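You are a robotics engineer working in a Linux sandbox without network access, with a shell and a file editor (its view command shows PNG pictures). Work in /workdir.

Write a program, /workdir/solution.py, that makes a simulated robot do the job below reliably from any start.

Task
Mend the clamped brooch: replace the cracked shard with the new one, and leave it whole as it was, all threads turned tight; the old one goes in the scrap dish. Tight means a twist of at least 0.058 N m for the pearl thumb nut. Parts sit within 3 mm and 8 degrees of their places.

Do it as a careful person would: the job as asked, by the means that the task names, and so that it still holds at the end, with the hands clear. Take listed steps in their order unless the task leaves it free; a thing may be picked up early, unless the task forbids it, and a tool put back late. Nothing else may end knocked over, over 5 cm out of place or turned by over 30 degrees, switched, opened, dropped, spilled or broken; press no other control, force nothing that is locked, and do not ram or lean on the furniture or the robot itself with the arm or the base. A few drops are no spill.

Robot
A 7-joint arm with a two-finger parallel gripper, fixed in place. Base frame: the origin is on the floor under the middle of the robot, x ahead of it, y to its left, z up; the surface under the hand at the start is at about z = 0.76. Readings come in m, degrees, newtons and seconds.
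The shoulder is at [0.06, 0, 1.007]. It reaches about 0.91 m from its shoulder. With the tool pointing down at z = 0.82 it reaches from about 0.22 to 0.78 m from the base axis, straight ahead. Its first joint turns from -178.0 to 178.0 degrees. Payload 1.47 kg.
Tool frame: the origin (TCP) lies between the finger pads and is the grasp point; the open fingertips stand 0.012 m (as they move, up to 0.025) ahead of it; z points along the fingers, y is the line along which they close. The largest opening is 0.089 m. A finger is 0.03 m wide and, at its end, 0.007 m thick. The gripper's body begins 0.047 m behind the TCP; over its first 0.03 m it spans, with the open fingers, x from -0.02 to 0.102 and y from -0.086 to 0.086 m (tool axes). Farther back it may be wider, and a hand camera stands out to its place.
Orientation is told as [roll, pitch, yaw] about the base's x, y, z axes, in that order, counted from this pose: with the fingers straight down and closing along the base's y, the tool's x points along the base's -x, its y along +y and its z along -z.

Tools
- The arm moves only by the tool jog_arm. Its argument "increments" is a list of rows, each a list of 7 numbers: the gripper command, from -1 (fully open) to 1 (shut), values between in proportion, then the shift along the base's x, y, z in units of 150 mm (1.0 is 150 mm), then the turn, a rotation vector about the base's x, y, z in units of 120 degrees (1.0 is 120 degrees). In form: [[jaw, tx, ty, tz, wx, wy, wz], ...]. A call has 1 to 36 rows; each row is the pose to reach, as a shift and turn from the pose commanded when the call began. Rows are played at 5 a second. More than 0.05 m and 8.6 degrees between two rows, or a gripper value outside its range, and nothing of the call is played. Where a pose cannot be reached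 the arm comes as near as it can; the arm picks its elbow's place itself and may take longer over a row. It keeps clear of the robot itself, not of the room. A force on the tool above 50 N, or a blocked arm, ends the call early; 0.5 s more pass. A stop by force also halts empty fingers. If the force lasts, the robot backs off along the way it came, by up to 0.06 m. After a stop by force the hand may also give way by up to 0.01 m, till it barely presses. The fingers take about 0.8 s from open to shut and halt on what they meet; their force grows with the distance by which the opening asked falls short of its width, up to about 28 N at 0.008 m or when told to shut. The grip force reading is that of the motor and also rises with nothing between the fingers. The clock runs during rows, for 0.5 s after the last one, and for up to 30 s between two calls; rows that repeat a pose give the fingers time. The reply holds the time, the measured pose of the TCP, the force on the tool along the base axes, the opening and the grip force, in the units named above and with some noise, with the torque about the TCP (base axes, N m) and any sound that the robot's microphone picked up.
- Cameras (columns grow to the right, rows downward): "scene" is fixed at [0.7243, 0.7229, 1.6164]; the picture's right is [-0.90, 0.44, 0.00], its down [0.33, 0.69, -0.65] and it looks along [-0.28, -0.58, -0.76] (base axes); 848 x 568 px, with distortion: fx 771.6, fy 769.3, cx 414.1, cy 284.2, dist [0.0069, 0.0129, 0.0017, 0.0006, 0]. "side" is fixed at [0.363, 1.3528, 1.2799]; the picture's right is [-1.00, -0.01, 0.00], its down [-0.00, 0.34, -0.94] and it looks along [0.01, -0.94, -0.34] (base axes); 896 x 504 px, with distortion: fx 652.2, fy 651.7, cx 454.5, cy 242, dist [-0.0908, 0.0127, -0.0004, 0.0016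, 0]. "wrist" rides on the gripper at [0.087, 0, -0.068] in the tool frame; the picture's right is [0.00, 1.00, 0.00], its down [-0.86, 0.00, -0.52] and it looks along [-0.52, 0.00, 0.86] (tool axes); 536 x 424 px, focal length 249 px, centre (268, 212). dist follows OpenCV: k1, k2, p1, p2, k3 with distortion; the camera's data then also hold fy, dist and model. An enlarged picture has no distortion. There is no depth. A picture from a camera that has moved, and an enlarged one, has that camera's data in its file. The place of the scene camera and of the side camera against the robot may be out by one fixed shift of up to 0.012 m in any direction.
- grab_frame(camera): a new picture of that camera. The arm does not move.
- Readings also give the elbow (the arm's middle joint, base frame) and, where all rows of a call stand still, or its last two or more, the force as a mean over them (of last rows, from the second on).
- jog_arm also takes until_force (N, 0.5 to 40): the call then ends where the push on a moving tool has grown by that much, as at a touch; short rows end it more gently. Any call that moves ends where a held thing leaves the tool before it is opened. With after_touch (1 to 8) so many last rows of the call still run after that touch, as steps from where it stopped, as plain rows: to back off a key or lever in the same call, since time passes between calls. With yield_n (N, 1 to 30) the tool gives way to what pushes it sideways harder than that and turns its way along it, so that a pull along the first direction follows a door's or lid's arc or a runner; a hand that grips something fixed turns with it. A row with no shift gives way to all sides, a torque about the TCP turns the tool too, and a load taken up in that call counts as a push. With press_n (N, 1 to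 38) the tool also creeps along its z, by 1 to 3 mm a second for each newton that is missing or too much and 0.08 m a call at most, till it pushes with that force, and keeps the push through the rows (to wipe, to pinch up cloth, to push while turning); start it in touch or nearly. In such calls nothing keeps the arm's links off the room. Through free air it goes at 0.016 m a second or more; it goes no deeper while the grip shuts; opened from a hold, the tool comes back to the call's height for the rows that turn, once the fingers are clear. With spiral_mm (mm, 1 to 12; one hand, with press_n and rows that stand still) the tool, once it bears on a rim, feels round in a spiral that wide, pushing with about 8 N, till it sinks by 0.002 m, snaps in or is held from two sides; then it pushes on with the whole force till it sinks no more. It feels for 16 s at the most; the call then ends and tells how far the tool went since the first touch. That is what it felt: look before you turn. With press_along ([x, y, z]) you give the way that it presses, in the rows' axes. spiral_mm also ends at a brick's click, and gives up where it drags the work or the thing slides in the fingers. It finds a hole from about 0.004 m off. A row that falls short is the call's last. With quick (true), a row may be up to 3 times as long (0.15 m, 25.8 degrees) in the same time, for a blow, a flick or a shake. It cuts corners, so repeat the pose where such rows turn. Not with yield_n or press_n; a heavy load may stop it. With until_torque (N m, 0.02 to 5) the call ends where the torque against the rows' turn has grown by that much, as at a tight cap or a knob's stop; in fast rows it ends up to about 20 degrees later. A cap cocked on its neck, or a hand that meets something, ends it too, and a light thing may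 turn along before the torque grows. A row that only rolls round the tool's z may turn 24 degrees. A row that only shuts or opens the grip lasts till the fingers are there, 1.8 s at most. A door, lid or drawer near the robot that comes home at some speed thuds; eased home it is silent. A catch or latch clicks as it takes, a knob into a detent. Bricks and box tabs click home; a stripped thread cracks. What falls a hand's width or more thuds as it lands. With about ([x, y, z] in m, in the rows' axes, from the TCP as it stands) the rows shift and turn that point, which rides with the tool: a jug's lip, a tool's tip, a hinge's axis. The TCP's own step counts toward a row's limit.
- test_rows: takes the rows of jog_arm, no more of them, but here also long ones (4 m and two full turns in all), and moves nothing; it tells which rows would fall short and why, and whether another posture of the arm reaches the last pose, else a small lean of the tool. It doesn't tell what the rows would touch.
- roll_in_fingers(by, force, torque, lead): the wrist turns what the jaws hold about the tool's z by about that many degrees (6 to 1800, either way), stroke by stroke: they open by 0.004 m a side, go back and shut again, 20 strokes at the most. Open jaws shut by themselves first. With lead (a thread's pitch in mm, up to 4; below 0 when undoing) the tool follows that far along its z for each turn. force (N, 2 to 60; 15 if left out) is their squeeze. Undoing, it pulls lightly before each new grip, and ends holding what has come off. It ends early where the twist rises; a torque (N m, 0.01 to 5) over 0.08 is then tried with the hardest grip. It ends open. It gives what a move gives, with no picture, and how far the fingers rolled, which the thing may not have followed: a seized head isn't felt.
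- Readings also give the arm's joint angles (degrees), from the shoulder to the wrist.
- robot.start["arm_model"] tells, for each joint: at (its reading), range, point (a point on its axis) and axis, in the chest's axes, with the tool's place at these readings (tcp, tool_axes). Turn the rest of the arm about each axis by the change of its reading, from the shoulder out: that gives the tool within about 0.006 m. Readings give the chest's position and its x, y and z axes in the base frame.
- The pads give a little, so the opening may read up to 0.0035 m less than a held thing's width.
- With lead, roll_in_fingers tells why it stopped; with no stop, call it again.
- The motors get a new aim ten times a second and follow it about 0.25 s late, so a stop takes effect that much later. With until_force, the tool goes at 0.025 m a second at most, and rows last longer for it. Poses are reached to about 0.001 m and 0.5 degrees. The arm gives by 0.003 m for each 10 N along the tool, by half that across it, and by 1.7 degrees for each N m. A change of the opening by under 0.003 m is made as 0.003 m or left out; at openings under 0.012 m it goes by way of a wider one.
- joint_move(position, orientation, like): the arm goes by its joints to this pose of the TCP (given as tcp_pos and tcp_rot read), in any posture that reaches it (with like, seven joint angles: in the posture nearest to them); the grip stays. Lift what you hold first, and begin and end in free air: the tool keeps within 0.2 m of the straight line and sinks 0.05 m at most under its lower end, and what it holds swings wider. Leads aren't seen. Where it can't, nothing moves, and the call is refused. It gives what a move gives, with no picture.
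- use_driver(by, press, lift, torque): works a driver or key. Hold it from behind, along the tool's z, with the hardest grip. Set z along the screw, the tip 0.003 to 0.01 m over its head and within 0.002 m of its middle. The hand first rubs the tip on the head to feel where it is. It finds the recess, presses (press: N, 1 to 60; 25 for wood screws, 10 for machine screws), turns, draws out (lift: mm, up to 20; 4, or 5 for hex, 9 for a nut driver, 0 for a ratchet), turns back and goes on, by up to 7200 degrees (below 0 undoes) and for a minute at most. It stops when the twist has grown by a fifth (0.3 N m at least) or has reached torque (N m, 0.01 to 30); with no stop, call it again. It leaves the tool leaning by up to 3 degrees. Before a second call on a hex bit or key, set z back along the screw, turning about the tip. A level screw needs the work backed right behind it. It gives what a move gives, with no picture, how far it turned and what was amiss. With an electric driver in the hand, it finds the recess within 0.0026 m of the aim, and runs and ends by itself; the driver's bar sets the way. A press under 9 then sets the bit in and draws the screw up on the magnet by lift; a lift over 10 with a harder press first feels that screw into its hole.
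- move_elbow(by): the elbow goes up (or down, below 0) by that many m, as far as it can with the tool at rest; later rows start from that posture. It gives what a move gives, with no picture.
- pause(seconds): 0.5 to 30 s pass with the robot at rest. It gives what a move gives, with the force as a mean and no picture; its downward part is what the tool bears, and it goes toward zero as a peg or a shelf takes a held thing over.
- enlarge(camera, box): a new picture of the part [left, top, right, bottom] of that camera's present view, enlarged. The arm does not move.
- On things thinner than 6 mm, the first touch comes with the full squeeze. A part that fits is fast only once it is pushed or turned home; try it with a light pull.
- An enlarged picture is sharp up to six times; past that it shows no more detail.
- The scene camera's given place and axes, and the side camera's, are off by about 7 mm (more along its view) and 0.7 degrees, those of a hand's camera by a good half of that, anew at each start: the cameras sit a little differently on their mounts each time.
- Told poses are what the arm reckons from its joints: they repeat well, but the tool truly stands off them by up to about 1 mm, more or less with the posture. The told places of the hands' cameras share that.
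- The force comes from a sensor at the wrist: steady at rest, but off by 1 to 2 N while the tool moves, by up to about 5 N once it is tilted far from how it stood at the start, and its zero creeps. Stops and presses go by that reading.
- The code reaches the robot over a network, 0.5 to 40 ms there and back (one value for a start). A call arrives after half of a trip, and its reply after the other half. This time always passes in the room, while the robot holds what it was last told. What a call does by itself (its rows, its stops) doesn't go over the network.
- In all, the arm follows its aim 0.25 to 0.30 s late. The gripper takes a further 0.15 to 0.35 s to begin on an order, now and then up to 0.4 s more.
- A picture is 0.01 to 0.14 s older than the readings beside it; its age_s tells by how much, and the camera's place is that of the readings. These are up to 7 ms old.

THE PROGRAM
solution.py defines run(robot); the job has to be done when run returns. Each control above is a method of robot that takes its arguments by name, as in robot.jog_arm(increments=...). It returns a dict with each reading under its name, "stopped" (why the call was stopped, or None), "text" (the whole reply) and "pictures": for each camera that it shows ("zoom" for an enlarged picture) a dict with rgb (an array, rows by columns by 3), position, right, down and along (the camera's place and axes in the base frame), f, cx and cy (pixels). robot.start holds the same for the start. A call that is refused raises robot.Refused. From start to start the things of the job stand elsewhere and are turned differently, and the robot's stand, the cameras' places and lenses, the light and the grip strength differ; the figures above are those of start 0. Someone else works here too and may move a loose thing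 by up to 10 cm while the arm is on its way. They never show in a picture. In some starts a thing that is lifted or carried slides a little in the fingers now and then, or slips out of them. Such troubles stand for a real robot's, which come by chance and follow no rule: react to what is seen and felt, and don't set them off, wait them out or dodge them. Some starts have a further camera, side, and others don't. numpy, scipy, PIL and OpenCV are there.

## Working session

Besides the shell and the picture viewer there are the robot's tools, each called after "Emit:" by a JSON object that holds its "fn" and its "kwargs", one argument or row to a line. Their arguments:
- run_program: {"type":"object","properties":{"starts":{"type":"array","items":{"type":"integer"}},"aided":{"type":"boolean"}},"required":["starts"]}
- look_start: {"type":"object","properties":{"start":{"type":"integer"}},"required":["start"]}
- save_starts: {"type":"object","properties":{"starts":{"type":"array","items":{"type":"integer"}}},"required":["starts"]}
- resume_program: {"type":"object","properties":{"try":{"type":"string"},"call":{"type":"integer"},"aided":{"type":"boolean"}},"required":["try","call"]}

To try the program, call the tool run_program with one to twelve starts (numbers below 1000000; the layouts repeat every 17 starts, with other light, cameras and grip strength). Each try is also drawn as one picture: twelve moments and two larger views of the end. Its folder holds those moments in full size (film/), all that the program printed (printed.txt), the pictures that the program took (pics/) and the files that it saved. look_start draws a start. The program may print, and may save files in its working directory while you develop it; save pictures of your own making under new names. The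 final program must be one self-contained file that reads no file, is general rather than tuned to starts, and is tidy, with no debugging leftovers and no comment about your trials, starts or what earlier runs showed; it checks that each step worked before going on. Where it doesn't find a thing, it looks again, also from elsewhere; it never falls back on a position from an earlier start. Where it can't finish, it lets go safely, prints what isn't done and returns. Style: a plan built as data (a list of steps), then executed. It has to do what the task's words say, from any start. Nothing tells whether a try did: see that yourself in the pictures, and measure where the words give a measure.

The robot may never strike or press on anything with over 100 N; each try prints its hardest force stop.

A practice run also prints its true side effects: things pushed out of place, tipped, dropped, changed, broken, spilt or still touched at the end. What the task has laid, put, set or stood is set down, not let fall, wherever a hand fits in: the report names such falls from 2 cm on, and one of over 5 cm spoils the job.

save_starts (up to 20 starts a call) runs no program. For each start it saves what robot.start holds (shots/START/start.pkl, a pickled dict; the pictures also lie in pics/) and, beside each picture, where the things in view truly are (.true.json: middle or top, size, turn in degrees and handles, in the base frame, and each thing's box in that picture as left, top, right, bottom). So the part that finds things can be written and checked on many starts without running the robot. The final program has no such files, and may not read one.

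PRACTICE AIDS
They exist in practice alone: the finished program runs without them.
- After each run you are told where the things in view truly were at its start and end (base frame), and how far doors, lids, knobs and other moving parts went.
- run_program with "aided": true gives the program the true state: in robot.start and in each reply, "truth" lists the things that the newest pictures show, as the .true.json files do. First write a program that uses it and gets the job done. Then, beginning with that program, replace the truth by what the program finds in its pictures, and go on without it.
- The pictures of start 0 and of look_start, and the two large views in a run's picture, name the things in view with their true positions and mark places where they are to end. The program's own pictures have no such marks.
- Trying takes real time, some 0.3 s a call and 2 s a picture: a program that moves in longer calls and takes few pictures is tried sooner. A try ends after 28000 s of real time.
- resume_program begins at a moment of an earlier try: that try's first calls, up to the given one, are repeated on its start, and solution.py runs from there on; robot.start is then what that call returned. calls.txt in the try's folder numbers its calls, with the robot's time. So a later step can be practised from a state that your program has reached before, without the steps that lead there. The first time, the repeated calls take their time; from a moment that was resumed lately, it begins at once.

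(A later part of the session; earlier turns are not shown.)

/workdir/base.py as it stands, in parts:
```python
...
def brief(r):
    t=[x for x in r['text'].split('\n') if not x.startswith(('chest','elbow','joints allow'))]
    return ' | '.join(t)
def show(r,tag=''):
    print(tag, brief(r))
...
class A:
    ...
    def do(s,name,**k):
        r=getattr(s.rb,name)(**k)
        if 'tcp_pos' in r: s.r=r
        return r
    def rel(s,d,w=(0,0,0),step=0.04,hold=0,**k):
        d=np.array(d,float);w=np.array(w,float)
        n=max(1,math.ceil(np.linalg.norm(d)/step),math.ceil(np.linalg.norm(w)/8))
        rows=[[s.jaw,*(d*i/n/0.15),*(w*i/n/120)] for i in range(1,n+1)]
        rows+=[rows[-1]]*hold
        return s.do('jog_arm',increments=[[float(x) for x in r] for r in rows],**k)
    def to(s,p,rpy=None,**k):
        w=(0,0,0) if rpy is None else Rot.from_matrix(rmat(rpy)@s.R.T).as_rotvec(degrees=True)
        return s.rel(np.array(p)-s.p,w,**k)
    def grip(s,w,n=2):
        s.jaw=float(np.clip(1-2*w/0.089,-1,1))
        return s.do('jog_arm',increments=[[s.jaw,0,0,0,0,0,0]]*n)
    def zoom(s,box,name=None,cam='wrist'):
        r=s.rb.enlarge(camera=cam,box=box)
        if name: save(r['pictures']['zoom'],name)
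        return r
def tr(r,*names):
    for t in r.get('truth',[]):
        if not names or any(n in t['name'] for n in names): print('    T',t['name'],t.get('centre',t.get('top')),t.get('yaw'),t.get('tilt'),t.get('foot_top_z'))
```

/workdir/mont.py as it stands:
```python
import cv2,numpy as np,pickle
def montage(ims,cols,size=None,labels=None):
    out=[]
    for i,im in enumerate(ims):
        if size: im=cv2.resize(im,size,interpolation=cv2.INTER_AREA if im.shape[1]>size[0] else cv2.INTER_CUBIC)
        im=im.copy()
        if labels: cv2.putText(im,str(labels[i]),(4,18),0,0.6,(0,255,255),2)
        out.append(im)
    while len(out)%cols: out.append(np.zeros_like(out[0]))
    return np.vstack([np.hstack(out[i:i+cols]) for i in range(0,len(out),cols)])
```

```bash
cd /workdir; cat > ex1.py <<'E'
def run(robot):
    a=A(robot)
    c=np.array([0.45,0.363,0.88])
    a.do('joint_move',position=list(c),orientation=[0,0,-90])
    def mv(d,tag='',**k):
        nonlocal c
        d=np.array(d)/1000; c=c+d
        r=a.rel(d,**k); print(tag,np.round(d*1000,2),'err',np.round((a.p-c)*1000,1),r['tcp_rot'],r['joint angles'],r['time'])
    mv([0,0,0]); mv([0,0,0])
    for i in range(12): mv([0.2,0,0])
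    for i in range(8): mv([-0.2,0,0])
    for i in range(4):
        mv([0,0,10]); mv([0,0,-10])
    for i in range(2):
        mv([0,0,10],step=0.001); mv([0,0,-10],step=0.001)
    for i in range(2):
        mv([0,0,10],hold=4); mv([0,0,-10],hold=4)
    for i in range(8): mv([0,0,-1])
E
cat base.py ex1.py > solution.py
```

```text
(no output)
```

Emit:
{"fn": "run_program", "kwargs": {
  "starts": [0]
}}

```text
start 0: the program ran to its end; ended at 49 s after 47 calls; force stops 0; side effects: none; picture: runs/004_start0/film.png
truly, at the start (base frame, m): new shard middle [0.352, 0.211, 0.774], turned -79.0 degrees; jewelled spoon middle [0.45, 0.335, 0.798], turned -90.0 degrees; leaf spray middle [0.45, 0.363, 0.806], turned -90.0 degrees; pearl thumb nut middle [0.45, 0.383, 0.811], turned -90.0 degrees; pearl thumb nut middle [0.45, 0.343, 0.811], turned -90.0 degrees; cracked shard middle [0.45, 0.363, 0.793], turned -90.0 degrees; scrap dish top [0.341, 0.446, 0.764], turned -87.0 degrees; wood blank middle [0.55, 0.1, 0.763], turned -87.0 degrees; shard rest middle [0.352, 0.211, 0.765], turned -83.0 degrees; wood blank middle [0.55, 0.21, 0.763], turned -94.0 degrees; sponge middle [0.65, 0.12, 0.776]
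truly, at the end (base frame, m): new shard middle [0.352, 0.211, 0.774], turned -79.0 degrees; jewelled spoon middle [0.45, 0.335, 0.798], turned -90.0 degrees; leaf spray middle [0.45, 0.363, 0.806], turned -90.0 degrees; pearl thumb nut middle [0.45, 0.383, 0.811], turned -90.0 degrees; pearl thumb nut middle [0.45, 0.343, 0.811], turned -90.0 degrees; cracked shard middle [0.45, 0.363, 0.793], turned -90.0 degrees; scrap dish top [0.341, 0.446, 0.764], turned -87.0 degrees; scrap dish middle [0.341, 0.446, 0.768], turned -87.0 degrees; polishing cloth middle [0.61, 0.44, 0.761], its own corners [[0.532, 0.503, 0.761], [0.546, 0.365, 0.761], [0.684, 0.381, 0.761], [0.668, 0.518, 0.761]], 96% lying open; shard rest middle [0.352, 0.211, 0.765], turned -83.0 degrees; wood blank middle [0.55, 0.21, 0.763], turned -94.0 degrees; wood blank middle [0.55, 0.1, 0.763], turned -87.0 degrees; pliers middle [0.748, 0.418, 0.768], turned -85.0 degrees; sponge middle [0.65, 0.12, 0.776]; glue brush middle [0.735, 0.18, 0.765], turned -82.0 degrees; dial middle [0.85, 0.47, 0.808], turned to 0.0 degrees (shut 0.0, open 355.0)
truly, parts that move: dial turns from 0 (shut) to 355 (open) degrees: 0 at the start, 0 to 0 on the way, 0 at the end
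0.2  0. ] [0.1, -0.1, -89.8] [62.2, 17.6, -21.1, 109.0, 7.5, 54.8, -52.4] 20.4
 [  0.   0. -10.] err [-0.4  0.  -0.3] [0.0, -0.1, -89.8] [62.0, 18.4, -20.8, 109.6, 7.9, 53.4, -52.7] 21.2
 [ 0.  0. 10.] err [-0.2 -0.1  0. ] [0.1, -0.1, -89.8] [62.0, 17.6, -20.8, 109.0, 7.4, 54.8, -52.4] 22.0
 [  0.   0. -10.] err [0.2 0.1 0.6] [0.1, -0.1, -89.8] [61.7, 18.4, -20.5, 109.5, 7.7, 53.5, -52.6] 22.8
 [ 0.  0. 10.] err [ 0.1 -0.2  0.1] [0.1, -0.1, -89.8] [61.7, 17.5, -20.5, 109.0, 7.3, 54.8, -52.3] 23.6
 [  0.   0. -10.] err [ 0.2  0.  -0.1] [0.1, -0.1, -89.8] [61.5, 18.4, -20.2, 109.5, 7.7, 53.4, -52.6] 24.3
 [ 0.  0. 10.] err [-0.3 -0.2 -0.1] [0.1, -0.1, -89.8] [61.5, 17.5, -20.3, 109.0, 7.1, 54.7, -52.2] 25.1
 [  0.   0. -10.] err [-0.2 -0.3  0.6] [0.1, -0.1, -89.8] [61.3, 18.2, -20.0, 109.6, 7.5, 53.4, -52.5] 25.9
 [ 0.  0. 10.] err [-0.2  0.1 -0.2] [0.1, -0.1, -89.8] [61.3, 17.5, -20.0, 109.0, 7.1, 54.7, -52.2] 28.5
 [  0.   0. -10.] err [0.1 0.3 0. ] [0.1, -0.1, -89.8] [61.0, 18.3, -19.7, 109.5, 7.4, 53.4, -52.4] 31.1
 [ 0.  0. 10.] err [-0.2 -0.1 -0.3] [0.1, -0.1, -89.8] [61.0, 17.5, -19.8, 109.0, 7.0, 54.7, -52.1] 33.6
 [  0.   0. -10.] err [0.1 0.  0. ] [0.1, -0.1, -89.8] [60.8, 18.3, -19.5, 109.5, 7.3, 53.4, -52.4] 36.2
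 [ 0.  0. 10.] err [ 0.1 -0.4  0.1] [0.1, -0.1, -89.8] [60.8, 17.4, -19.5, 109.0, 6.9, 54.8, -52.1] 37.8
 [  0.   0. -10.] err [ 0.2 -0.4 -0.3] [0.1, -0.1, -89.8] [60.5, 18.2, -19.2, 109.7, 7.2, 53.3, -52.3] 39.4
 [ 0.  0. 10.] err [ 0.1 -0.5 -0.3] [0.1, -0.1, -89.8] [60.5, 17.4, -19.3, 109.0, 6.8, 54.7, -52.0] 41.0
 [  0.   0. -10.] err [-0.1 -0.5  0.2] [0.1, -0.1, -89.8] [60.3, 18.1, -19.0, 109.7, 7.1, 53.3, -52.2] 42.5
 [ 0.  0. -1.] err [-0.5 -0.5  0. ] [0.1, -0.1, -89.8] [60.3, 18.2, -19.0, 109.8, 7.1, 53.2, -52.2] 43.3
 [ 0.  0. -1.] err [0.3 0.5 0.1] [0.1, -0.1, -89.8] [60.3, 18.5, -18.9, 109.6, 7.2, 53.1, -52.2] 44.1
 [ 0.  0. -1.] err [0.2 0.3 0.1] [0.1, -0.1, -89.8] [60.2, 18.6, -18.9, 109.7, 7.2, 53.0, -52.3] 44.9
 [ 0.  0. -1.] err [ 0.   0.4 -0.1] [0.1, -0.1, -89.8] [60.2, 18.6, -18.8, 109.8, 7.3, 52.8, -52.3] 45.6
 [ 0.  0. -1.] err [ 0.3  0.4 -0.3] [0.1, -0.1, -89.8] [60.2, 18.7, -18.8, 109.8, 7.3, 52.6, -52.3] 46.4
 [ 0.  0. -1.] err [0.3 0.4 0. ] [0.1, -0.1, -89.8] [60.2, 18.8, -18.8, 109.9, 7.3, 52.5, -52.3] 47.2
 [ 0.  0. -1.] err [-0.1  0.3 -0.4] [0.1, -0.1, -89.8] [60.2, 18.9, -18.7, 110.0, 7.4, 52.3, -52.4] 48.0
 [ 0.  0. -1.] err [ 0.1  0.5 -0.4] [0.1, -0.1, -89.8] [60.1, 19.0, -18.7, 110.1, 7.4, 52.2, -52.4] 48.8
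```

```bash
cd /workdir; d=$(ls -d runs/* | tail -1); cat $d/printed.txt | head -30
```

```text
 [0. 0. 0.] err [ 0.3 -0.4  0.3] [0.1, -0.1, -89.8] [62.3, 18.3, -21.1, 109.8, 7.9, 53.4, -52.8] 3.3
 [0. 0. 0.] err [ 0.3 -0.4  0.3] [0.1, -0.1, -89.8] [62.3, 18.3, -21.1, 109.7, 7.9, 53.4, -52.8] 4.1
 [0.2 0.  0. ] err [ 0.1 -0.4  0.3] [0.1, -0.1, -89.8] [62.3, 18.3, -21.1, 109.7, 7.9, 53.4, -52.8] 4.9
 [0.2 0.  0. ] err [-0.1 -0.4  0.3] [0.1, -0.1, -89.8] [62.3, 18.3, -21.1, 109.7, 7.9, 53.4, -52.8] 5.7
 [0.2 0.  0. ] err [-0.3 -0.4  0.3] [0.1, -0.1, -89.8] [62.3, 18.3, -21.1, 109.7, 7.9, 53.4, -52.8] 6.4
 [0.2 0.  0. ] err [0.  0.5 0.2] [0.1, -0.1, -89.8] [62.3, 18.5, -21.1, 109.5, 8.0, 53.5, -52.8] 7.2
 [0.2 0.  0. ] err [-0.2  0.6  0.2] [0.1, -0.1, -89.8] [62.3, 18.5, -21.1, 109.5, 8.0, 53.5, -52.8] 8.0
 [0.2 0.  0. ] err [-0.4  0.6  0.2] [0.1, -0.1, -89.8] [62.3, 18.5, -21.1, 109.5, 8.0, 53.5, -52.8] 8.8
 [0.2 0.  0. ] err [0.3 0.1 0.3] [0.1, -0.1, -89.8] [62.2, 18.6, -21.1, 109.4, 8.0, 53.5, -52.9] 9.6
 [0.2 0.  0. ] err [0.1 0.1 0.3] [0.1, -0.1, -89.8] [62.2, 18.6, -21.1, 109.4, 8.0, 53.5, -52.9] 10.3
 [0.2 0.  0. ] err [-0.1  0.1  0.3] [0.1, -0.1, -89.8] [62.2, 18.6, -21.1, 109.4, 8.0, 53.5, -52.9] 11.1
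 [0.2 0.  0. ] err [-0.3  0.1  0.3] [0.1, -0.1, -89.8] [62.2, 18.6, -21.1, 109.4, 8.0, 53.5, -52.9] 11.9
 [0.2 0.  0. ] err [-0.5  0.1  0.3] [0.1, -0.1, -89.8] [62.2, 18.6, -21.1, 109.4, 8.0, 53.5, -52.9] 12.7
 [0.2 0.  0. ] err [ 0.4 -0.4  0.2] [0.1, -0.1, -89.8] [62.1, 18.6, -21.1, 109.3, 8.1, 53.5, -53.0] 13.4
 [-0.2  0.   0. ] err [ 0.6 -0.3  0.2] [0.1, -0.1, -89.8] [62.1, 18.6, -21.1, 109.3, 8.1, 53.5, -53.0] 14.2
 [-0.2  0.   0. ] err [-0.3  0.1  0.2] [0.1, -0.1, -89.8] [62.2, 18.5, -21.1, 109.4, 8.0, 53.5, -52.9] 15.0
 [-0.2  0.   0. ] err [0.  0.  0.2] [0.1, -0.1, -89.8] [62.1, 18.5, -21.1, 109.4, 8.0, 53.5, -52.9] 15.8
 [-0.2  0.   0. ] err [0.2 0.  0.2] [0.1, -0.1, -89.8] [62.1, 18.5, -21.1, 109.4, 8.0, 53.5, -52.9] 16.5
 [-0.2  0.   0. ] err [0.4 0.  0.2] [0.1, -0.1, -89.8] [62.1, 18.5, -21.1, 109.4, 8.0, 53.5, -52.9] 17.3
 [-0.2  0.   0. ] err [0.6 0.  0.2] [0.1, -0.1, -89.8] [62.1, 18.5, -21.1, 109.4, 8.0, 53.5, -52.9] 18.1
 [-0.2  0.   0. ] err [-0.2  0.4  0.1] [0.1, -0.1, -89.8] [62.2, 18.5, -21.0, 109.5, 8.0, 53.4, -52.7] 18.9
 [-0.2  0.   0. ] err [0.1 0.3 0.1] [0.1, -0.1, -89.8] [62.2, 18.5, -21.0, 109.5, 8.0, 53.5, -52.8] 19.7
 [ 0.  0. 10.] err [-0.3 -0.2  0. ] [0.1, -0.1, -89.8] [62.2, 17.6, -21.1, 109.0, 7.5, 54.8, -52.4] 20.4
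 [  0.   0. -10.] err [-0.4  0.  -0.3] [0.0, -0.1, -89.8] [62.0, 18.4, -20.8, 109.6, 7.9, 53.4, -52.7] 21.2
 [ 0.  0. 10.] err [-0.2 -0.1  0. ] [0.1, -0.1, -89.8] [62.0, 17.6, -20.8, 109.0, 7.4, 54.8, -52.4] 22.0
 [  0.   0. -10.] err [0.2 0.1 0.6] [0.1, -0.1, -89.8] [61.7, 18.4, -20.5, 109.5, 7.7, 53.5, -52.6] 22.8
 [ 0.  0. 10.] err [ 0.1 -0.2  0.1] [0.1, -0.1, -89.8] [61.7, 17.5, -20.5, 109.0, 7.3, 54.8, -52.3] 23.6
 [  0.   0. -10.] err [ 0.2  0.  -0.1] [0.1, -0.1, -89.8] [61.5, 18.4, -20.2, 109.5, 7.7, 53.4, -52.6] 24.3
 [ 0.  0. 10.] err [-0.3 -0.2 -0.1] [0.1, -0.1, -89.8] [61.5, 17.5, -20.3, 109.0, 7.1, 54.7, -52.2] 25.1
 [  0.   0. -10.] err [-0.2 -0.3  0.6] [0.1, -0.1, -89.8] [61.3, 18.2, -20.0, 109.6, 7.5, 53.4, -52.5] 25.9
```

```bash
cd /workdir; python3 - <<'E'
s=open('base.py').read()
s=s.replace("""    def grip(s""","""    def fine(s,p,rpy,tol=0.0003,tries=8):
        p=np.array(p)
        s.to(p,rpy)
        for i in range(tries):
            e=p-s.p
            if np.linalg.norm(e[:2])<=tol and abs(e[2])<0.0005: break
            s.rel(e*1.0)
        print('   fine',i,np.round((s.p-p)*1000,1),s.r['tcp_rot'])
    def grip(s""")
s=s.replace("('chest','elbow','joints allow')","('chest','elbow','joint')")
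open('base.py','w').write(s)
E
cat > ex1.py <<'E'
def run(robot):
    a=A(robot)
    a.do('joint_move',position=[0.45,0.363,0.88],orientation=[0,0,0])
    a.grip(0.0)
    for y in [0.363,0.383]:
        a.fine([0.45,y,0.85],[0,0,0])
        show(a.rel([0,0,-0.02],step=0.001,until_force=2),'touch')
        a.rel([0,0,0.012])
    a.grip(0.028)
    a.fine([0.45,0.383,0.86],[0,0,-90])
    a.zoom([200,150,336,280],'n0')
    a.fine([0.45,0.383,0.8385],[0,0,-90])
    a.zoom([200,150,336,280],'n1')
    for i in range(6):
        r=a.do('roll_in_fingers',by=-360,force=20,lead=-0.7); show(r,'roll'); 
        r=a.zoom([200,150,336,280],f'n2_{i}'); tr(r,'nut')
        if a.r['width']<0.017: break
E
cat base.py ex1.py > solution.py
```

```text
(no output)
```

Emit:
{"fn": "run_program", "kwargs": {
  "starts": [0],
  "aided": true
}}

```text
start 0: the program ran to its end; ended at 55 s after 38 calls; force stops 0; side effects: none; picture: runs/005_start0/film.png
truly, at the start (base frame, m): new shard middle [0.352, 0.211, 0.774], turned -79.0 degrees; jewelled spoon middle [0.45, 0.335, 0.798], turned -90.0 degrees; leaf spray middle [0.45, 0.363, 0.806], turned -90.0 degrees; pearl thumb nut middle [0.45, 0.383, 0.811], turned -90.0 degrees; pearl thumb nut middle [0.45, 0.343, 0.811], turned -90.0 degrees; cracked shard middle [0.45, 0.363, 0.793], turned -90.0 degrees; scrap dish top [0.341, 0.446, 0.764], turned -87.0 degrees; wood blank middle [0.55, 0.1, 0.763], turned -87.0 degrees; shard rest middle [0.352, 0.211, 0.765], turned -83.0 degrees; wood blank middle [0.55, 0.21, 0.763], turned -94.0 degrees; sponge middle [0.65, 0.12, 0.776]
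truly, at the end (base frame, m): new shard middle [0.352, 0.211, 0.774], turned -79.0 degrees; jewelled spoon middle [0.45, 0.335, 0.798], turned -90.0 degrees; leaf spray middle [0.45, 0.363, 0.806], turned -90.0 degrees; pearl thumb nut middle [0.45, 0.383, 0.811], turned -90.0 degrees; pearl thumb nut middle [0.45, 0.343, 0.811], turned -90.0 degrees; cracked shard middle [0.45, 0.363, 0.793], turned -90.0 degrees; scrap dish top [0.341, 0.446, 0.764], turned -87.0 degrees; scrap dish middle [0.341, 0.446, 0.768], turned -87.0 degrees; polishing cloth middle [0.61, 0.44, 0.761], its own corners [[0.532, 0.503, 0.761], [0.546, 0.365, 0.761], [0.684, 0.381, 0.761], [0.668, 0.518, 0.761]], 96% lying open; shard rest middle [0.352, 0.211, 0.765], turned -83.0 degrees; wood blank middle [0.55, 0.21, 0.763], turned -94.0 degrees; pliers middle [0.748, 0.418, 0.768], turned -85.0 degrees; wood blank middle [0.55, 0.1, 0.763], turned -87.0 degrees; sponge middle [0.65, 0.12, 0.776]; glue brush middle [0.735, 0.18, 0.765], turned -82.0 degrees; dial middle [0.85, 0.47, 0.808], turned to 0.0 degrees (shut 0.0, open 355.0)
truly, parts that move: dial turns from 0 (shut) to 355 (open) degrees: 0 at the start, 0 to 0 on the way, 0 at the end
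   fine 6 [-0.1  0.2  0.1] [0.1, 0.1, 0.0]
touch time: 13.4 | tcp_pos: [0.4499, 0.3631, 0.8366] | tcp_rot: [0.1, 0.1, 0.0] | force: [0.0, 0.0, 0.6] | wrist_torque: [-0.03, 0.02, 0.0] | width: 0.0 | finger_force: 22.2 | stopped in row 16: the force on the tool changed by as much as was asked; the commanded pose now lies on the row's line, as far along as the tool got
   fine 7 [ 0.1 -0.9 -0.6] [0.1, 0.1, 0.0]
touch time: 23.5 | tcp_pos: [0.4502, 0.3826, 0.8431] | tcp_rot: [0.1, 0.1, 0.0] | force: [0.2, 0.3, 0.4] | wrist_torque: [-0.03, 0.02, 0.0] | width: 0.0 | finger_force: 21.9 | stopped in row 9: the force on the tool changed by as much as was asked; the commanded pose now lies on the row's line, as far along as the tool got
   fine 7 [ 0.7 -0.6  0.7] [-0.2, -0.1, -89.9]
   fine 1 [ 0.1  0.1 -0.4] [-0.2, -0.1, -89.9]
roll time: 54.5 | tcp_pos: [0.4497, 0.3821, 0.8429] | tcp_rot: [-0.2, -0.2, -85.2] | force: [0.4, -0.3, 0.0] | mean force: [0.34, -0.26, 0.0] | wrist_torque: [0.05, 0.06, -0.01] | width: 0.0128 | finger_force: 0.0 | fingers rolled: -1.0 | strokes: 2 | stopped: it turns too hard, or the strokes slip, at about 0.01 N m
    T pearl thumb nut [0.45, 0.383, 0.811] -90.0 0 [0.803, 0.819]
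    T pearl thumb nut [0.45, 0.343, 0.811] -90.0 0 [0.803, 0.819]
```

```bash
cd /workdir; d=$(ls -d runs/* | tail -1); head -8 $d/printed.txt; ls $d; python3 -c "
from mont import *
import glob
f=sorted(glob.glob('$d/n*.png'))
cv2.imwrite('v/a.png',montage([cv2.imread(x) for x in f],4,(400,380)))
"
```

```text
   fine 6 [-0.1  0.2  0.1] [0.1, 0.1, 0.0]
touch time: 13.4 | tcp_pos: [0.4499, 0.3631, 0.8366] | tcp_rot: [0.1, 0.1, 0.0] | force: [0.0, 0.0, 0.6] | wrist_torque: [-0.03, 0.02, 0.0] | width: 0.0 | finger_force: 22.2 | stopped in row 16: the force on the tool changed by as much as was asked; the commanded pose now lies on the row's line, as far along as the tool got
   fine 7 [ 0.1 -0.9 -0.6] [0.1, 0.1, 0.0]
touch time: 23.5 | tcp_pos: [0.4502, 0.3826, 0.8431] | tcp_rot: [0.1, 0.1, 0.0] | force: [0.2, 0.3, 0.4] | wrist_torque: [-0.03, 0.02, 0.0] | width: 0.0 | finger_force: 21.9 | stopped in row 9: the force on the tool changed by as much as was asked; the commanded pose now lies on the row's line, as far along as the tool got
   fine 7 [ 0.7 -0.6  0.7] [-0.2, -0.1, -89.9]
   fine 1 [ 0.1  0.1 -0.4] [-0.2, -0.1, -89.9]
roll time: 54.5 | tcp_pos: [0.4497, 0.3821, 0.8429] | tcp_rot: [-0.2, -0.2, -85.2] | force: [0.4, -0.3, 0.0] | mean force: [0.34, -0.26, 0.0] | wrist_torque: [0.05, 0.06, -0.01] | width: 0.0128 | finger_force: 0.0 | fingers rolled: -1.0 | strokes: 2 | stopped: it turns too hard, or the strokes slip, at about 0.01 N m
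    T pearl thumb nut [0.45, 0.383, 0.811] -90.0 0 [0.803, 0.819]
calls.txt
film
film.png
n0.pkl
n0.png
n1.pkl
n1.png
n2_0.pkl
n2_0.png
pics
printed.txt
solution.py
```

View /workdir/v/a.png

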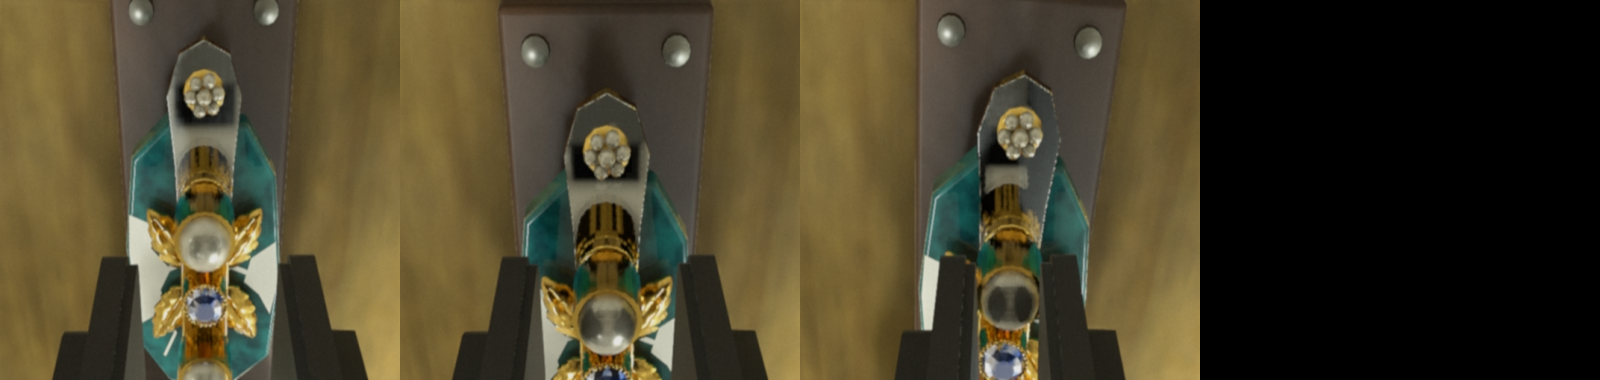

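```bash
cd /workdir; cat > ex1.py <<'E'
def run(robot):
    a=A(robot)
    a.do('joint_move',position=[0.44,0.363,0.90],orientation=[0,-50,0])
    a.to([0.44,0.363,0.86],[0,-50,0])
    r=robot.grab_frame(camera='wrist'); p=r['pictures']['wrist']
    d=np.array([0.45,0.373,0.808])-p['position']
    u=p['cx']+p['f']*d@p['right']/(d@p['along']); v=p['cy']+p['f']*d@p['down']/(d@p['along'])
    a.zoom([int(u-60),int(v-47),int(u+60),int(v+47)],'n0')
    a.rel([0,0,0.04])
    a.do('joint_move',position=[0.45,0.383,0.88],orientation=[0,0,-90])
    a.grip(0.025)
    for z in [0.807,0.810,0.812,0.813,0.814,0.815,0.816]:
        a.fine([0.45,0.383,z+0.0253],[0,0,-90],tol=0.0005)
        show(a.grip(0.0,3),f'z {z}')
        a.grip(0.025)
E
cat base.py ex1.py > solution.py
```

```text
(no output)
```

Emit:
{"fn": "run_program", "kwargs": {
  "starts": [0],
  "aided": true
}}

```text
start 0: the program ran to its end; ended at 47 s after 40 calls; force stops 0; side effects: none; picture: runs/006_start0/film.png
truly, at the start (base frame, m): new shard middle [0.352, 0.211, 0.774], turned -79.0 degrees; jewelled spoon middle [0.45, 0.335, 0.798], turned -90.0 degrees; leaf spray middle [0.45, 0.363, 0.806], turned -90.0 degrees; pearl thumb nut middle [0.45, 0.383, 0.811], turned -90.0 degrees; pearl thumb nut middle [0.45, 0.343, 0.811], turned -90.0 degrees; cracked shard middle [0.45, 0.363, 0.793], turned -90.0 degrees; scrap dish top [0.341, 0.446, 0.764], turned -87.0 degrees; wood blank middle [0.55, 0.1, 0.763], turned -87.0 degrees; shard rest middle [0.352, 0.211, 0.765], turned -83.0 degrees; wood blank middle [0.55, 0.21, 0.763], turned -94.0 degrees; sponge middle [0.65, 0.12, 0.776]
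truly, at the end (base frame, m): new shard middle [0.352, 0.211, 0.774], turned -79.0 degrees; jewelled spoon middle [0.45, 0.335, 0.798], turned -90.0 degrees; leaf spray middle [0.45, 0.363, 0.806], turned -90.0 degrees; pearl thumb nut middle [0.45, 0.383, 0.811], turned -90.0 degrees; pearl thumb nut middle [0.45, 0.343, 0.811], turned -90.0 degrees; cracked shard middle [0.45, 0.363, 0.793], turned -90.0 degrees; scrap dish top [0.341, 0.446, 0.764], turned -87.0 degrees; scrap dish middle [0.341, 0.446, 0.768], turned -87.0 degrees; polishing cloth middle [0.61, 0.44, 0.761], its own corners [[0.532, 0.503, 0.761], [0.546, 0.365, 0.761], [0.684, 0.381, 0.761], [0.668, 0.518, 0.761]], 96% lying open; shard rest middle [0.352, 0.211, 0.765], turned -83.0 degrees; wood blank middle [0.55, 0.21, 0.763], turned -94.0 degrees; pliers middle [0.748, 0.418, 0.768], turned -85.0 degrees; wood blank middle [0.55, 0.1, 0.763], turned -87.0 degrees; sponge middle [0.65, 0.12, 0.776]; glue brush middle [0.735, 0.18, 0.765], turned -82.0 degrees; dial middle [0.85, 0.47, 0.808], turned to 0.0 degrees (shut 0.0, open 355.0)
truly, parts that move: dial turns from 0 (shut) to 355 (open) degrees: 0 at the start, 0 to 0 on the way, 0 at the end
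   fine 4 [0.4 0.1 0.3] [0.0, 0.0, -90.0]
z 0.807 time: 13.5 | tcp_pos: [0.4499, 0.3831, 0.8325] | tcp_rot: [0.0, 0.0, -90.0] | force: [-2.0, -0.1, 0.1] | mean force: [-1.11, -0.06, 0.19] | wrist_torque: [-0.02, 0.01, 0.01] | width: 0.0147 | finger_force: 27.9
   fine 1 [-0.4  0.2  0.1] [0.0, 0.0, -89.9]
z 0.81 time: 18.2 | tcp_pos: [0.45, 0.3832, 0.8355] | tcp_rot: [0.0, 0.0, -90.0] | force: [1.3, 0.1, 0.1] | mean force: [0.83, 0.02, 0.07] | wrist_torque: [0.0, -0.03, -0.01] | width: 0.0147 | finger_force: 27.8
   fine 0 [-0.2  0.1 -0.1] [0.0, 0.0, -90.0]
z 0.812 time: 22.1 | tcp_pos: [0.4497, 0.385, 0.8426] | tcp_rot: [0.2, 0.2, -90.0] | force: [-1.6, -1.4, 9.0] | mean force: [-1.03, -1.08, 6.27] | wrist_torque: [0.0, 0.06, -0.01] | width: 0.0 | finger_force: 21.9
   fine 2 [0.4 0.2 0.2] [0.0, -0.2, -90.0]
z 0.813 time: 28.0 | tcp_pos: [0.4499, 0.3833, 0.8423] | tcp_rot: [0.1, -0.1, -89.9] | force: [-1.7, -1.1, 7.6] | mean force: [-1.01, -0.78, 4.95] | wrist_torque: [-0.02, 0.06, -0.01] | width: 0.0 | finger_force: 22.2
   fine 4 [ 0.1 -0.3 -0.4] [0.0, -0.2, -90.0]
z 0.814 time: 35.5 | tcp_pos: [0.4502, 0.3838, 0.8426] | tcp_rot: [0.0, -0.1, -90.0] | force: [-1.3, -0.4, 6.9] | mean force: [-0.84, -0.45, 4.76] | wrist_torque: [-0.04, 0.09, 0.0] | width: 0.0 | finger_force: 22.2
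   fine 1 [ 0.  -0.3  0.4] [0.2, 0.2, -90.0]
z 0.815 time: 41.0 | tcp_pos: [0.4501, 0.3833, 0.8427] | tcp_rot: [0.3, 0.3, -90.0] | force: [-0.2, -0.3, 4.0] | mean force: [-0.15, -0.23, 2.87] | wrist_torque: [0.01, 0.05, -0.01] | width: 0.0 | finger_force: 22.2
   fine 0 [0.4 0.3 0. ] [-0.4, 0.1, -90.0]
z 0.816 time: 45.4 | tcp_pos: [0.4506, 0.384, 0.8429] | tcp_rot: [-0.3, 0.2, -90.0] | force: [-0.2, 0.7, 3.1] | mean force: [-0.17, 0.43, 2.16] | wrist_torque: [-0.03, 0.03, -0.01] | width: 0.0 | finger_force: 22.0
```

```bash
cd /workdir; d=$(ls -d runs/* | tail -1); python3 -c "
from mont import *
im=cv2.imread('$d/n0.png'); cv2.imwrite('v/a.png',cv2.resize(im,None,fx=2,fy=2,interpolation=cv2.INTER_CUBIC))
p=pickle.load(open('$d/n0.pkl','rb')); print({k:v for k,v in p.items() if k!='rgb'})
"
```

```text
{'position': array([0.3324, 0.3644, 0.8384]), 'right': array([0.0029, 1.    , 0.0016]), 'down': array([ 0.1555, -0.002 ,  0.9879]), 'along': array([ 0.9879, -0.0027, -0.1555]), 'f': 1112.3, 'cx': 192.1, 'cy': 323.7, 'age_s': 0.024}
```

View /workdir/v/a.png

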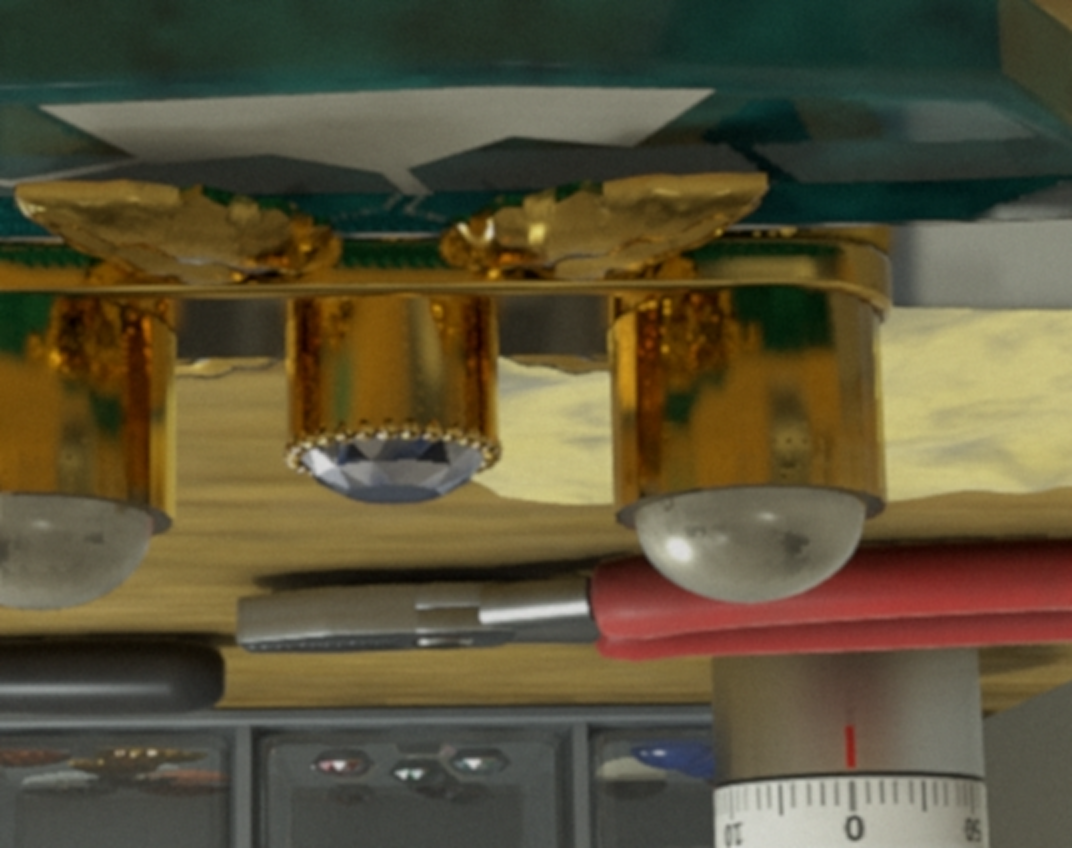

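```bash
cd /workdir; cat > ex1.py <<'E'
def run(robot):
    a=A(robot)
    a.do('joint_move',position=[0.45,0.383,0.88],orientation=[0,0,-90])
    a.grip(0.022)
    a.fine([0.45,0.383,0.8075+0.0253],[0,0,-100],tol=0.0004)
    for by in [-20,-20,-60,-360]:
        a.fine([0.45,0.383,0.8075+0.0253],[0,0,-100],tol=0.0004)
        r=a.do('roll_in_fingers',by=by,force=25,lead=-0.7); show(r,f'roll {by}'); 
        r=a.zoom([200,150,336,280],f'n{by}'); tr(r,'nut')
        a.grip(0.022)
E
cat base.py ex1.py > solution.py
```

```text
(no output)
```

Emit:
{"fn": "run_program", "kwargs": {
  "starts": [0],
  "aided": true
}}

```text
start 0: the program ran to its end; ended at 86 s after 42 calls; force stops 0; side effects: none; picture: runs/007_start0/film.png
truly, at the start (base frame, m): new shard middle [0.352, 0.211, 0.774], turned -79.0 degrees; jewelled spoon middle [0.45, 0.335, 0.798], turned -90.0 degrees; leaf spray middle [0.45, 0.363, 0.806], turned -90.0 degrees; pearl thumb nut middle [0.45, 0.383, 0.811], turned -90.0 degrees; pearl thumb nut middle [0.45, 0.343, 0.811], turned -90.0 degrees; cracked shard middle [0.45, 0.363, 0.793], turned -90.0 degrees; scrap dish top [0.341, 0.446, 0.764], turned -87.0 degrees; wood blank middle [0.55, 0.1, 0.763], turned -87.0 degrees; shard rest middle [0.352, 0.211, 0.765], turned -83.0 degrees; wood blank middle [0.55, 0.21, 0.763], turned -94.0 degrees; sponge middle [0.65, 0.12, 0.776]
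truly, at the end (base frame, m): new shard middle [0.352, 0.211, 0.774], turned -79.0 degrees; jewelled spoon middle [0.45, 0.335, 0.798], turned -90.0 degrees; leaf spray middle [0.45, 0.363, 0.806], turned -90.0 degrees; pearl thumb nut middle [0.45, 0.383, 0.811], turned 35.0 degrees; pearl thumb nut middle [0.45, 0.343, 0.811], turned -90.0 degrees; cracked shard middle [0.45, 0.363, 0.793], turned -90.0 degrees; scrap dish top [0.341, 0.446, 0.764], turned -87.0 degrees; scrap dish middle [0.341, 0.446, 0.768], turned -87.0 degrees; polishing cloth middle [0.61, 0.44, 0.761], its own corners [[0.532, 0.503, 0.761], [0.546, 0.365, 0.761], [0.684, 0.381, 0.761], [0.668, 0.518, 0.761]], 96% lying open; shard rest middle [0.352, 0.211, 0.765], turned -83.0 degrees; wood blank middle [0.55, 0.21, 0.763], turned -94.0 degrees; pliers middle [0.748, 0.418, 0.768], turned -85.0 degrees; wood blank middle [0.55, 0.1, 0.763], turned -87.0 degrees; sponge middle [0.65, 0.12, 0.776]; glue brush middle [0.735, 0.18, 0.765], turned -82.0 degrees; dial middle [0.85, 0.47, 0.808], turned to 0.0 degrees (shut 0.0, open 355.0)
truly, parts that move: dial turns from 0 (shut) to 355 (open) degrees: 0 at the start, 0 to 0 on the way, 0 at the end
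   fine 7 [-0.3 -0.2 -0.7] [0.0, 0.0, -100.2]
   fine 7 [ 0.4 -0.6  0.3] [0.0, 0.0, -99.7]
roll -20 time: 30.1 | tcp_pos: [0.4501, 0.3825, 0.8331] | tcp_rot: [0.0, 0.0, -81.0] | force: [0.3, 0.3, 0.1] | mean force: [0.36, 0.22, 0.11] | wrist_torque: [-0.03, 0.04, -0.01] | width: 0.0229 | finger_force: 0.1 | fingers rolled: -20.0 | strokes: 1
    T pearl thumb nut [0.45, 0.383, 0.811] -70.0 0 [0.803, 0.819]
    T pearl thumb nut [0.45, 0.343, 0.811] -90.0 0 [0.803, 0.819]
   fine 0 [ 0.1  0.3 -0.1] [0.0, 0.0, -100.2]
roll -20 time: 37.9 | tcp_pos: [0.4498, 0.3833, 0.8327] | tcp_rot: [0.0, 0.1, -79.8] | force: [0.4, 0.1, 0.3] | mean force: [0.28, 0.17, 0.24] | wrist_torque: [-0.02, 0.05, 0.0] | width: 0.0239 | finger_force: 0.0 | fingers rolled: -20.0 | strokes: 1
    T pearl thumb nut [0.45, 0.383, 0.811] -50.0 0 [0.803, 0.819]
    T pearl thumb nut [0.45, 0.343, 0.811] -90.0 0 [0.803, 0.819]
   fine 7 [0.2 0.3 0.1] [0.0, 0.1, -100.0]
roll -60 time: 60.8 | tcp_pos: [0.4498, 0.3825, 0.8331] | tcp_rot: [0.1, 0.5, -69.5] | force: [0.3, 0.1, 0.1] | mean force: [0.15, 0.97, 0.07] | wrist_torque: [-0.01, 0.05, 0.0] | width: 0.0229 | finger_force: 0.0 | fingers rolled: -60.0 | strokes: 2
    T pearl thumb nut [0.45, 0.383, 0.811] 5.0 0 [0.803, 0.819]
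    T pearl thumb nut [0.45, 0.343, 0.811] -90.0 0 [0.803, 0.819]
   fine 0 [ 0.1 -0.1  0.3] [0.2, 0.0, -100.4]
roll -360 time: 84.2 | tcp_pos: [0.4489, 0.3837, 0.8433] | tcp_rot: [0.2, 0.3, -130.3] | force: [-0.1, -0.4, 1.1] | mean force: [1.06, -0.29, 2.84] | wrist_torque: [0.02, 0.03, -0.01] | width: 0.0 | finger_force: 22.6 | fingers rolled: -29.0 | strokes: 1 | stopped: the grip shut on nothing
    T pearl thumb nut [0.45, 0.383, 0.811] 35.0 0 [0.803, 0.819]
    T pearl thumb nut [0.45, 0.343, 0.811] -90.0 0 [0.803, 0.819]
```

```bash
cd /workdir; cat > base.py <<'E'
import numpy as np, cv2, pickle, json, math
from scipy.spatial.transform import Rotation as Rot
R0=np.diag([-1.,1,-1])
def rmat(rpy): return Rot.from_euler('xyz',rpy,degrees=True).as_matrix()@R0
def Y(yaw): return rmat([0,0,yaw])
def brief(r):
    t=[x for x in r['text'].split('\n') if not x.startswith(('chest','elbow','joint'))]
    return ' | '.join(t).replace('the force on the tool changed by as much as was asked; the commanded pose now lies on the row\'s line, as far along as the tool got','touch').replace('wrist_torque','tq').replace('finger_force','ff').replace('tcp_','')
def show(r,tag=''):
    print(tag, brief(r))
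def save(p,name):
    cv2.imwrite(name+'.png',p['rgb'][...,::-1])
    pickle.dump(p,open(name+'.pkl','wb'))
def jawof(w): return float(np.clip(1-2*w/0.089,-1,1))
class A:
    def __init__(s,robot,w=0.089):
        s.rb=robot; s.r=robot.start; s.w=w; s.sync()
    def sync(s): s.cp=s.p; s.cR=s.R
    @property
    def p(s): return np.array(s.r['tcp_pos'])
    @property
    def R(s): return rmat(s.r['tcp_rot'])
    def do(s,name,**k):
        r=getattr(s.rb,name)(**k)
        if 'tcp_pos' in r: s.r=r
        if name in('roll_in_fingers',): s.sync()
        if name=='joint_move': s.cp=np.array(k['position']); s.cR=rmat(k['orientation'])
        return r
    def play(s,poses,**k):
        rows=[[jawof(w),*((p-s.cp)/0.15),*(Rot.from_matrix(R@s.cR.T).as_rotvec(degrees=True)/120)] for p,R,w in poses]
        r=s.do('jog_arm',increments=[[float(x) for x in r] for r in rows],**k)
        s.w=poses[-1][2]
        if r['stopped'] or 'press_n' in k or 'yield_n' in k: s.sync()
        else: s.cp,s.cR=poses[-1][:2]
        return r
    def to(s,p,R=None,step=0.04,hold=0,**k):
        R=s.cR if R is None else R
        d=np.array(p)-s.cp; w=Rot.from_matrix(R@s.cR.T).as_rotvec()
        n=max(1,math.ceil(np.linalg.norm(d)/step),math.ceil(np.degrees(np.linalg.norm(w))/8))
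        P=[(s.cp+d*i/n,Rot.from_rotvec(w*i/n).as_matrix()@s.cR,s.w) for i in range(1,n+1)]
        return s.play(P+[P[-1]]*hold,**k)
    def rel(s,d,**k): return s.to(s.cp+np.array(d),**k)
    def fine(s,p,R,tol=0.0003,tries=8):
        p=np.array(p)
        s.to(p,R)
        for i in range(tries):
            e=p-s.p
            if np.linalg.norm(e[:2])<=tol and abs(e[2])<0.0005: break
            s.play([(p+[0,0,0.002],R,s.w),(p,R,s.w)])
        print('   fine',i,np.round((s.p-p)*1000,1),s.r['tcp_rot'])
    def grip(s,w,n=1):
        return s.play([(s.cp,s.cR,w)]*n)
    def zoom(s,box,name=None,cam='wrist'):
        r=s.rb.enlarge(camera=cam,box=box)
        if name: save(r['pictures']['zoom'],name)
        return r
def tr(r,*names):
    for t in r.get('truth',[]):
        if not names or any(n in t['name'] for n in names): print('    T',t['name'],t.get('centre',t.get('top')),t.get('yaw'),t.get('tilt'),t.get('foot_top_z'))
E
cat > ex1.py <<'E'
def run(robot):
    a=A(robot)
    a.do('joint_move',position=[0.45,0.383,0.88],orientation=[0,0,-90])
    a.grip(0.021)
    nut=np.array([0.45,0.383,0.]); off=0.008
    def pose(yaw,z,w): R=Y(yaw); return (nut+off*R[:,0]+[0,0,z],R,w)
    z=0.806+0.0253
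    a.to(*pose(-130,0.85,0)[:2])
    a.fine(*pose(-130,z,0)[:2])
    pitch=0.0008
    for i in range(22):
        dz=pitch*80/360
        r=a.play([pose(-130,z,0)]+[pose(-130+8*k,z+dz*k/10,0) for k in range(1,11)])
        z+=dz
        f0=r['force'];t0=r['wrist_torque'];w=r['width']
        r=a.play([pose(-50,z+0.0015,0)]*3)
        print(i,f0,t0,w,'pull',r['mean force'],round(r['tcp_pos'][2]-z,4),r['time'],r['stopped'])
        if i%3==0 or r['mean force'][2]>-1.0:
            r2=robot.grab_frame(camera='wrist'); 
            for t in r2['truth']:
                if 'nut' in t['name'] and t['centre'][1]>0.37: print('   ',t['centre'],t['yaw'],t['foot_top_z'])
        if r['mean force'][2]>-1.0 and i>1: break
        a.play([pose(-50,z,0),pose(-50,z,0.021)]+[pose(-50-8*k,z,0.021) for k in range(1,11)])
    a.zoom([200,150,336,280],'n0')
    show(a.rel([0,0,0.02],step=0.002,until_force=8))
    tr(a.zoom([200,150,336,280],'n1'),'nut')
E
cat base.py ex1.py > solution.py
```

```text
(no output)
```

Emit:
{"fn": "run_program", "kwargs": {
  "starts": [0],
  "aided": true
}}

```text
start 0: the program ran to its end; ended at 184 s after 81 calls; force stops 0; side effects: none; picture: runs/008_start0/film.png
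truly, at the start (base frame, m): new shard middle [0.352, 0.211, 0.774], turned -79.0 degrees; jewelled spoon middle [0.45, 0.335, 0.798], turned -90.0 degrees; leaf spray middle [0.45, 0.363, 0.806], turned -90.0 degrees; pearl thumb nut middle [0.45, 0.383, 0.811], turned -90.0 degrees; pearl thumb nut middle [0.45, 0.343, 0.811], turned -90.0 degrees; cracked shard middle [0.45, 0.363, 0.793], turned -90.0 degrees; scrap dish top [0.341, 0.446, 0.764], turned -87.0 degrees; wood blank middle [0.55, 0.1, 0.763], turned -87.0 degrees; shard rest middle [0.352, 0.211, 0.765], turned -83.0 degrees; wood blank middle [0.55, 0.21, 0.763], turned -94.0 degrees; sponge middle [0.65, 0.12, 0.776]
truly, at the end (base frame, m): new shard middle [0.352, 0.211, 0.774], turned -79.0 degrees; jewelled spoon middle [0.45, 0.335, 0.798], turned -90.0 degrees; leaf spray middle [0.45, 0.363, 0.806], turned -90.0 degrees; pearl thumb nut middle [0.45, 0.383, 0.814], turned -128.0 degrees; pearl thumb nut middle [0.45, 0.343, 0.811], turned -90.0 degrees; cracked shard middle [0.45, 0.363, 0.793], turned -90.0 degrees; scrap dish top [0.341, 0.446, 0.764], turned -87.0 degrees; scrap dish middle [0.341, 0.446, 0.768], turned -87.0 degrees; polishing cloth middle [0.61, 0.44, 0.761], its own corners [[0.532, 0.503, 0.761], [0.546, 0.365, 0.761], [0.684, 0.381, 0.761], [0.668, 0.518, 0.761]], 96% lying open; wood blank middle [0.55, 0.21, 0.763], turned -94.0 degrees; shard rest middle [0.352, 0.211, 0.765], turned -83.0 degrees; pliers middle [0.748, 0.418, 0.768], turned -85.0 degrees; wood blank middle [0.55, 0.1, 0.763], turned -87.0 degrees; sponge middle [0.65, 0.12, 0.776]; glue brush middle [0.735, 0.18, 0.765], turned -82.0 degrees; dial middle [0.85, 0.47, 0.808], turned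 to 0.0 degrees (shut 0.0, open 355.0)
truly, parts that move: dial turns from 0 (shut) to 355 (open) degrees: 0 at the start, 0 to 0 on the way, 0 at the end
5, 0.383, 0.811] -9.0 [0.803, 0.819]
1 [0.2, -0.2, 0.5] [-0.01, 0.08, 0.0] 0.0147 pull [1.16, 0.77, -2.15] 0.0006 19.3 None
2 [-1.3, 0.0, 0.3] [0.04, -0.04, 0.0] 0.0147 pull [0.77, 1.26, -3.65] -0.0002 27.2 None
3 [0.6, 0.3, 0.1] [0.06, 0.04, 0.01] 0.0147 pull [1.77, 1.18, -4.26] -0.0003 35.2 None
    [0.45, 0.383, 0.811] -129.0 [0.803, 0.819]
4 [-0.9, 0.4, 0.0] [0.0, 0.02, -0.02] 0.0147 pull [0.41, 0.96, -2.46] 0.0005 43.2 None
5 [2.1, 0.3, 0.1] [0.02, 0.07, 0.01] 0.0147 pull [1.43, 0.21, -1.77] 0.0 51.1 None
6 [0.2, 0.9, 0.1] [-0.04, 0.09, -0.01] 0.0147 pull [0.69, 0.96, -2.05] 0.0004 58.8 None
    [0.45, 0.383, 0.812] 111.0 [0.804, 0.82]
7 [-0.1, 1.1, 0.1] [-0.04, 0.06, 0.0] 0.0147 pull [1.49, 1.89, -4.12] -0.0 66.4 None
8 [-0.4, -0.4, 0.3] [0.07, 0.07, -0.02] 0.0147 pull [1.47, 0.91, -4.11] -0.0 73.9 None
9 [0.2, 1.3, -0.2] [0.05, 0.02, 0.0] 0.0147 pull [1.44, 1.71, -4.17] -0.0001 81.9 None
    [0.45, 0.383, 0.812] -9.0 [0.804, 0.82]
10 [0.0, 1.4, 0.4] [0.02, -0.01, 0.01] 0.0147 pull [0.55, 1.23, -1.37] 0.0005 89.7 None
11 [-0.3, -0.9, 0.5] [-0.04, 0.02, 0.0] 0.0147 pull [1.0, 0.42, -2.47] 0.0003 97.2 None
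12 [-0.4, 0.7, 0.2] [-0.05, 0.04, 0.01] 0.0147 pull [0.76, 0.98, -1.69] 0.0006 104.9 None
    [0.45, 0.383, 0.813] -129.0 [0.805, 0.821]
13 [-0.4, 1.9, 0.3] [-0.02, 0.1, 0.01] 0.0147 pull [0.4, 1.59, -1.79] 0.0003 112.7 None
14 [1.3, -0.2, 0.3] [-0.03, 0.06, 0.01] 0.0147 pull [2.04, 1.05, -3.55] -0.0002 120.4 None
15 [-0.6, -0.3, -0.1] [-0.09, 0.06, -0.02] 0.0147 pull [1.14, 1.33, -4.59] -0.0001 129.0 None
    [0.45, 0.383, 0.813] 112.0 [0.805, 0.821]
16 [-0.7, 0.0, 0.1] [-0.01, 0.01, 0.0] 0.0147 pull [0.82, 1.17, -4.33] -0.0001 137.5 None
17 [0.0, -1.0, 0.5] [0.0, 0.01, 0.0] 0.0147 pull [1.46, 0.84, -4.12] -0.0 145.3 None
18 [-0.1, -2.8, 0.5] [-0.06, -0.08, -0.02] 0.0147 pull [-0.51, -2.38, -1.17] 0.0007 153.8 None
    [0.45, 0.383, 0.814] -7.0 [0.806, 0.822]
19 [1.3, -2.2, 0.3] [0.04, -0.07, -0.02] 0.0147 pull [0.27, -2.47, -1.49] -0.0003 161.6 None
20 [-2.0, -0.2, 0.8] [0.0, -0.04, -0.01] 0.0147 pull [0.6, 1.44, -4.27] 0.0003 170.1 None
21 [-0.2, 1.2, 0.1] [0.05, 0.0, -0.01] 0.0147 pull [0.33, 1.25, -1.73] 0.0008 177.8 None
    [0.45, 0.383, 0.814] -128.0 [0.806, 0.822]
 time: 183.9 | pos: [0.4552, 0.3892, 0.8561] | rot: [0.0, 0.2, -130.0] | force: [0.1, 0.1, 0.1] | tq: [-0.01, 0.01, -0.01] | width: 0.0208 | ff: 0.0
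    T pearl thumb nut [0.45, 0.383, 0.814] -128.0 0 [0.806, 0.822]
    T pearl thumb nut [0.45, 0.343, 0.811] -90.0 0 [0.803, 0.819]
```

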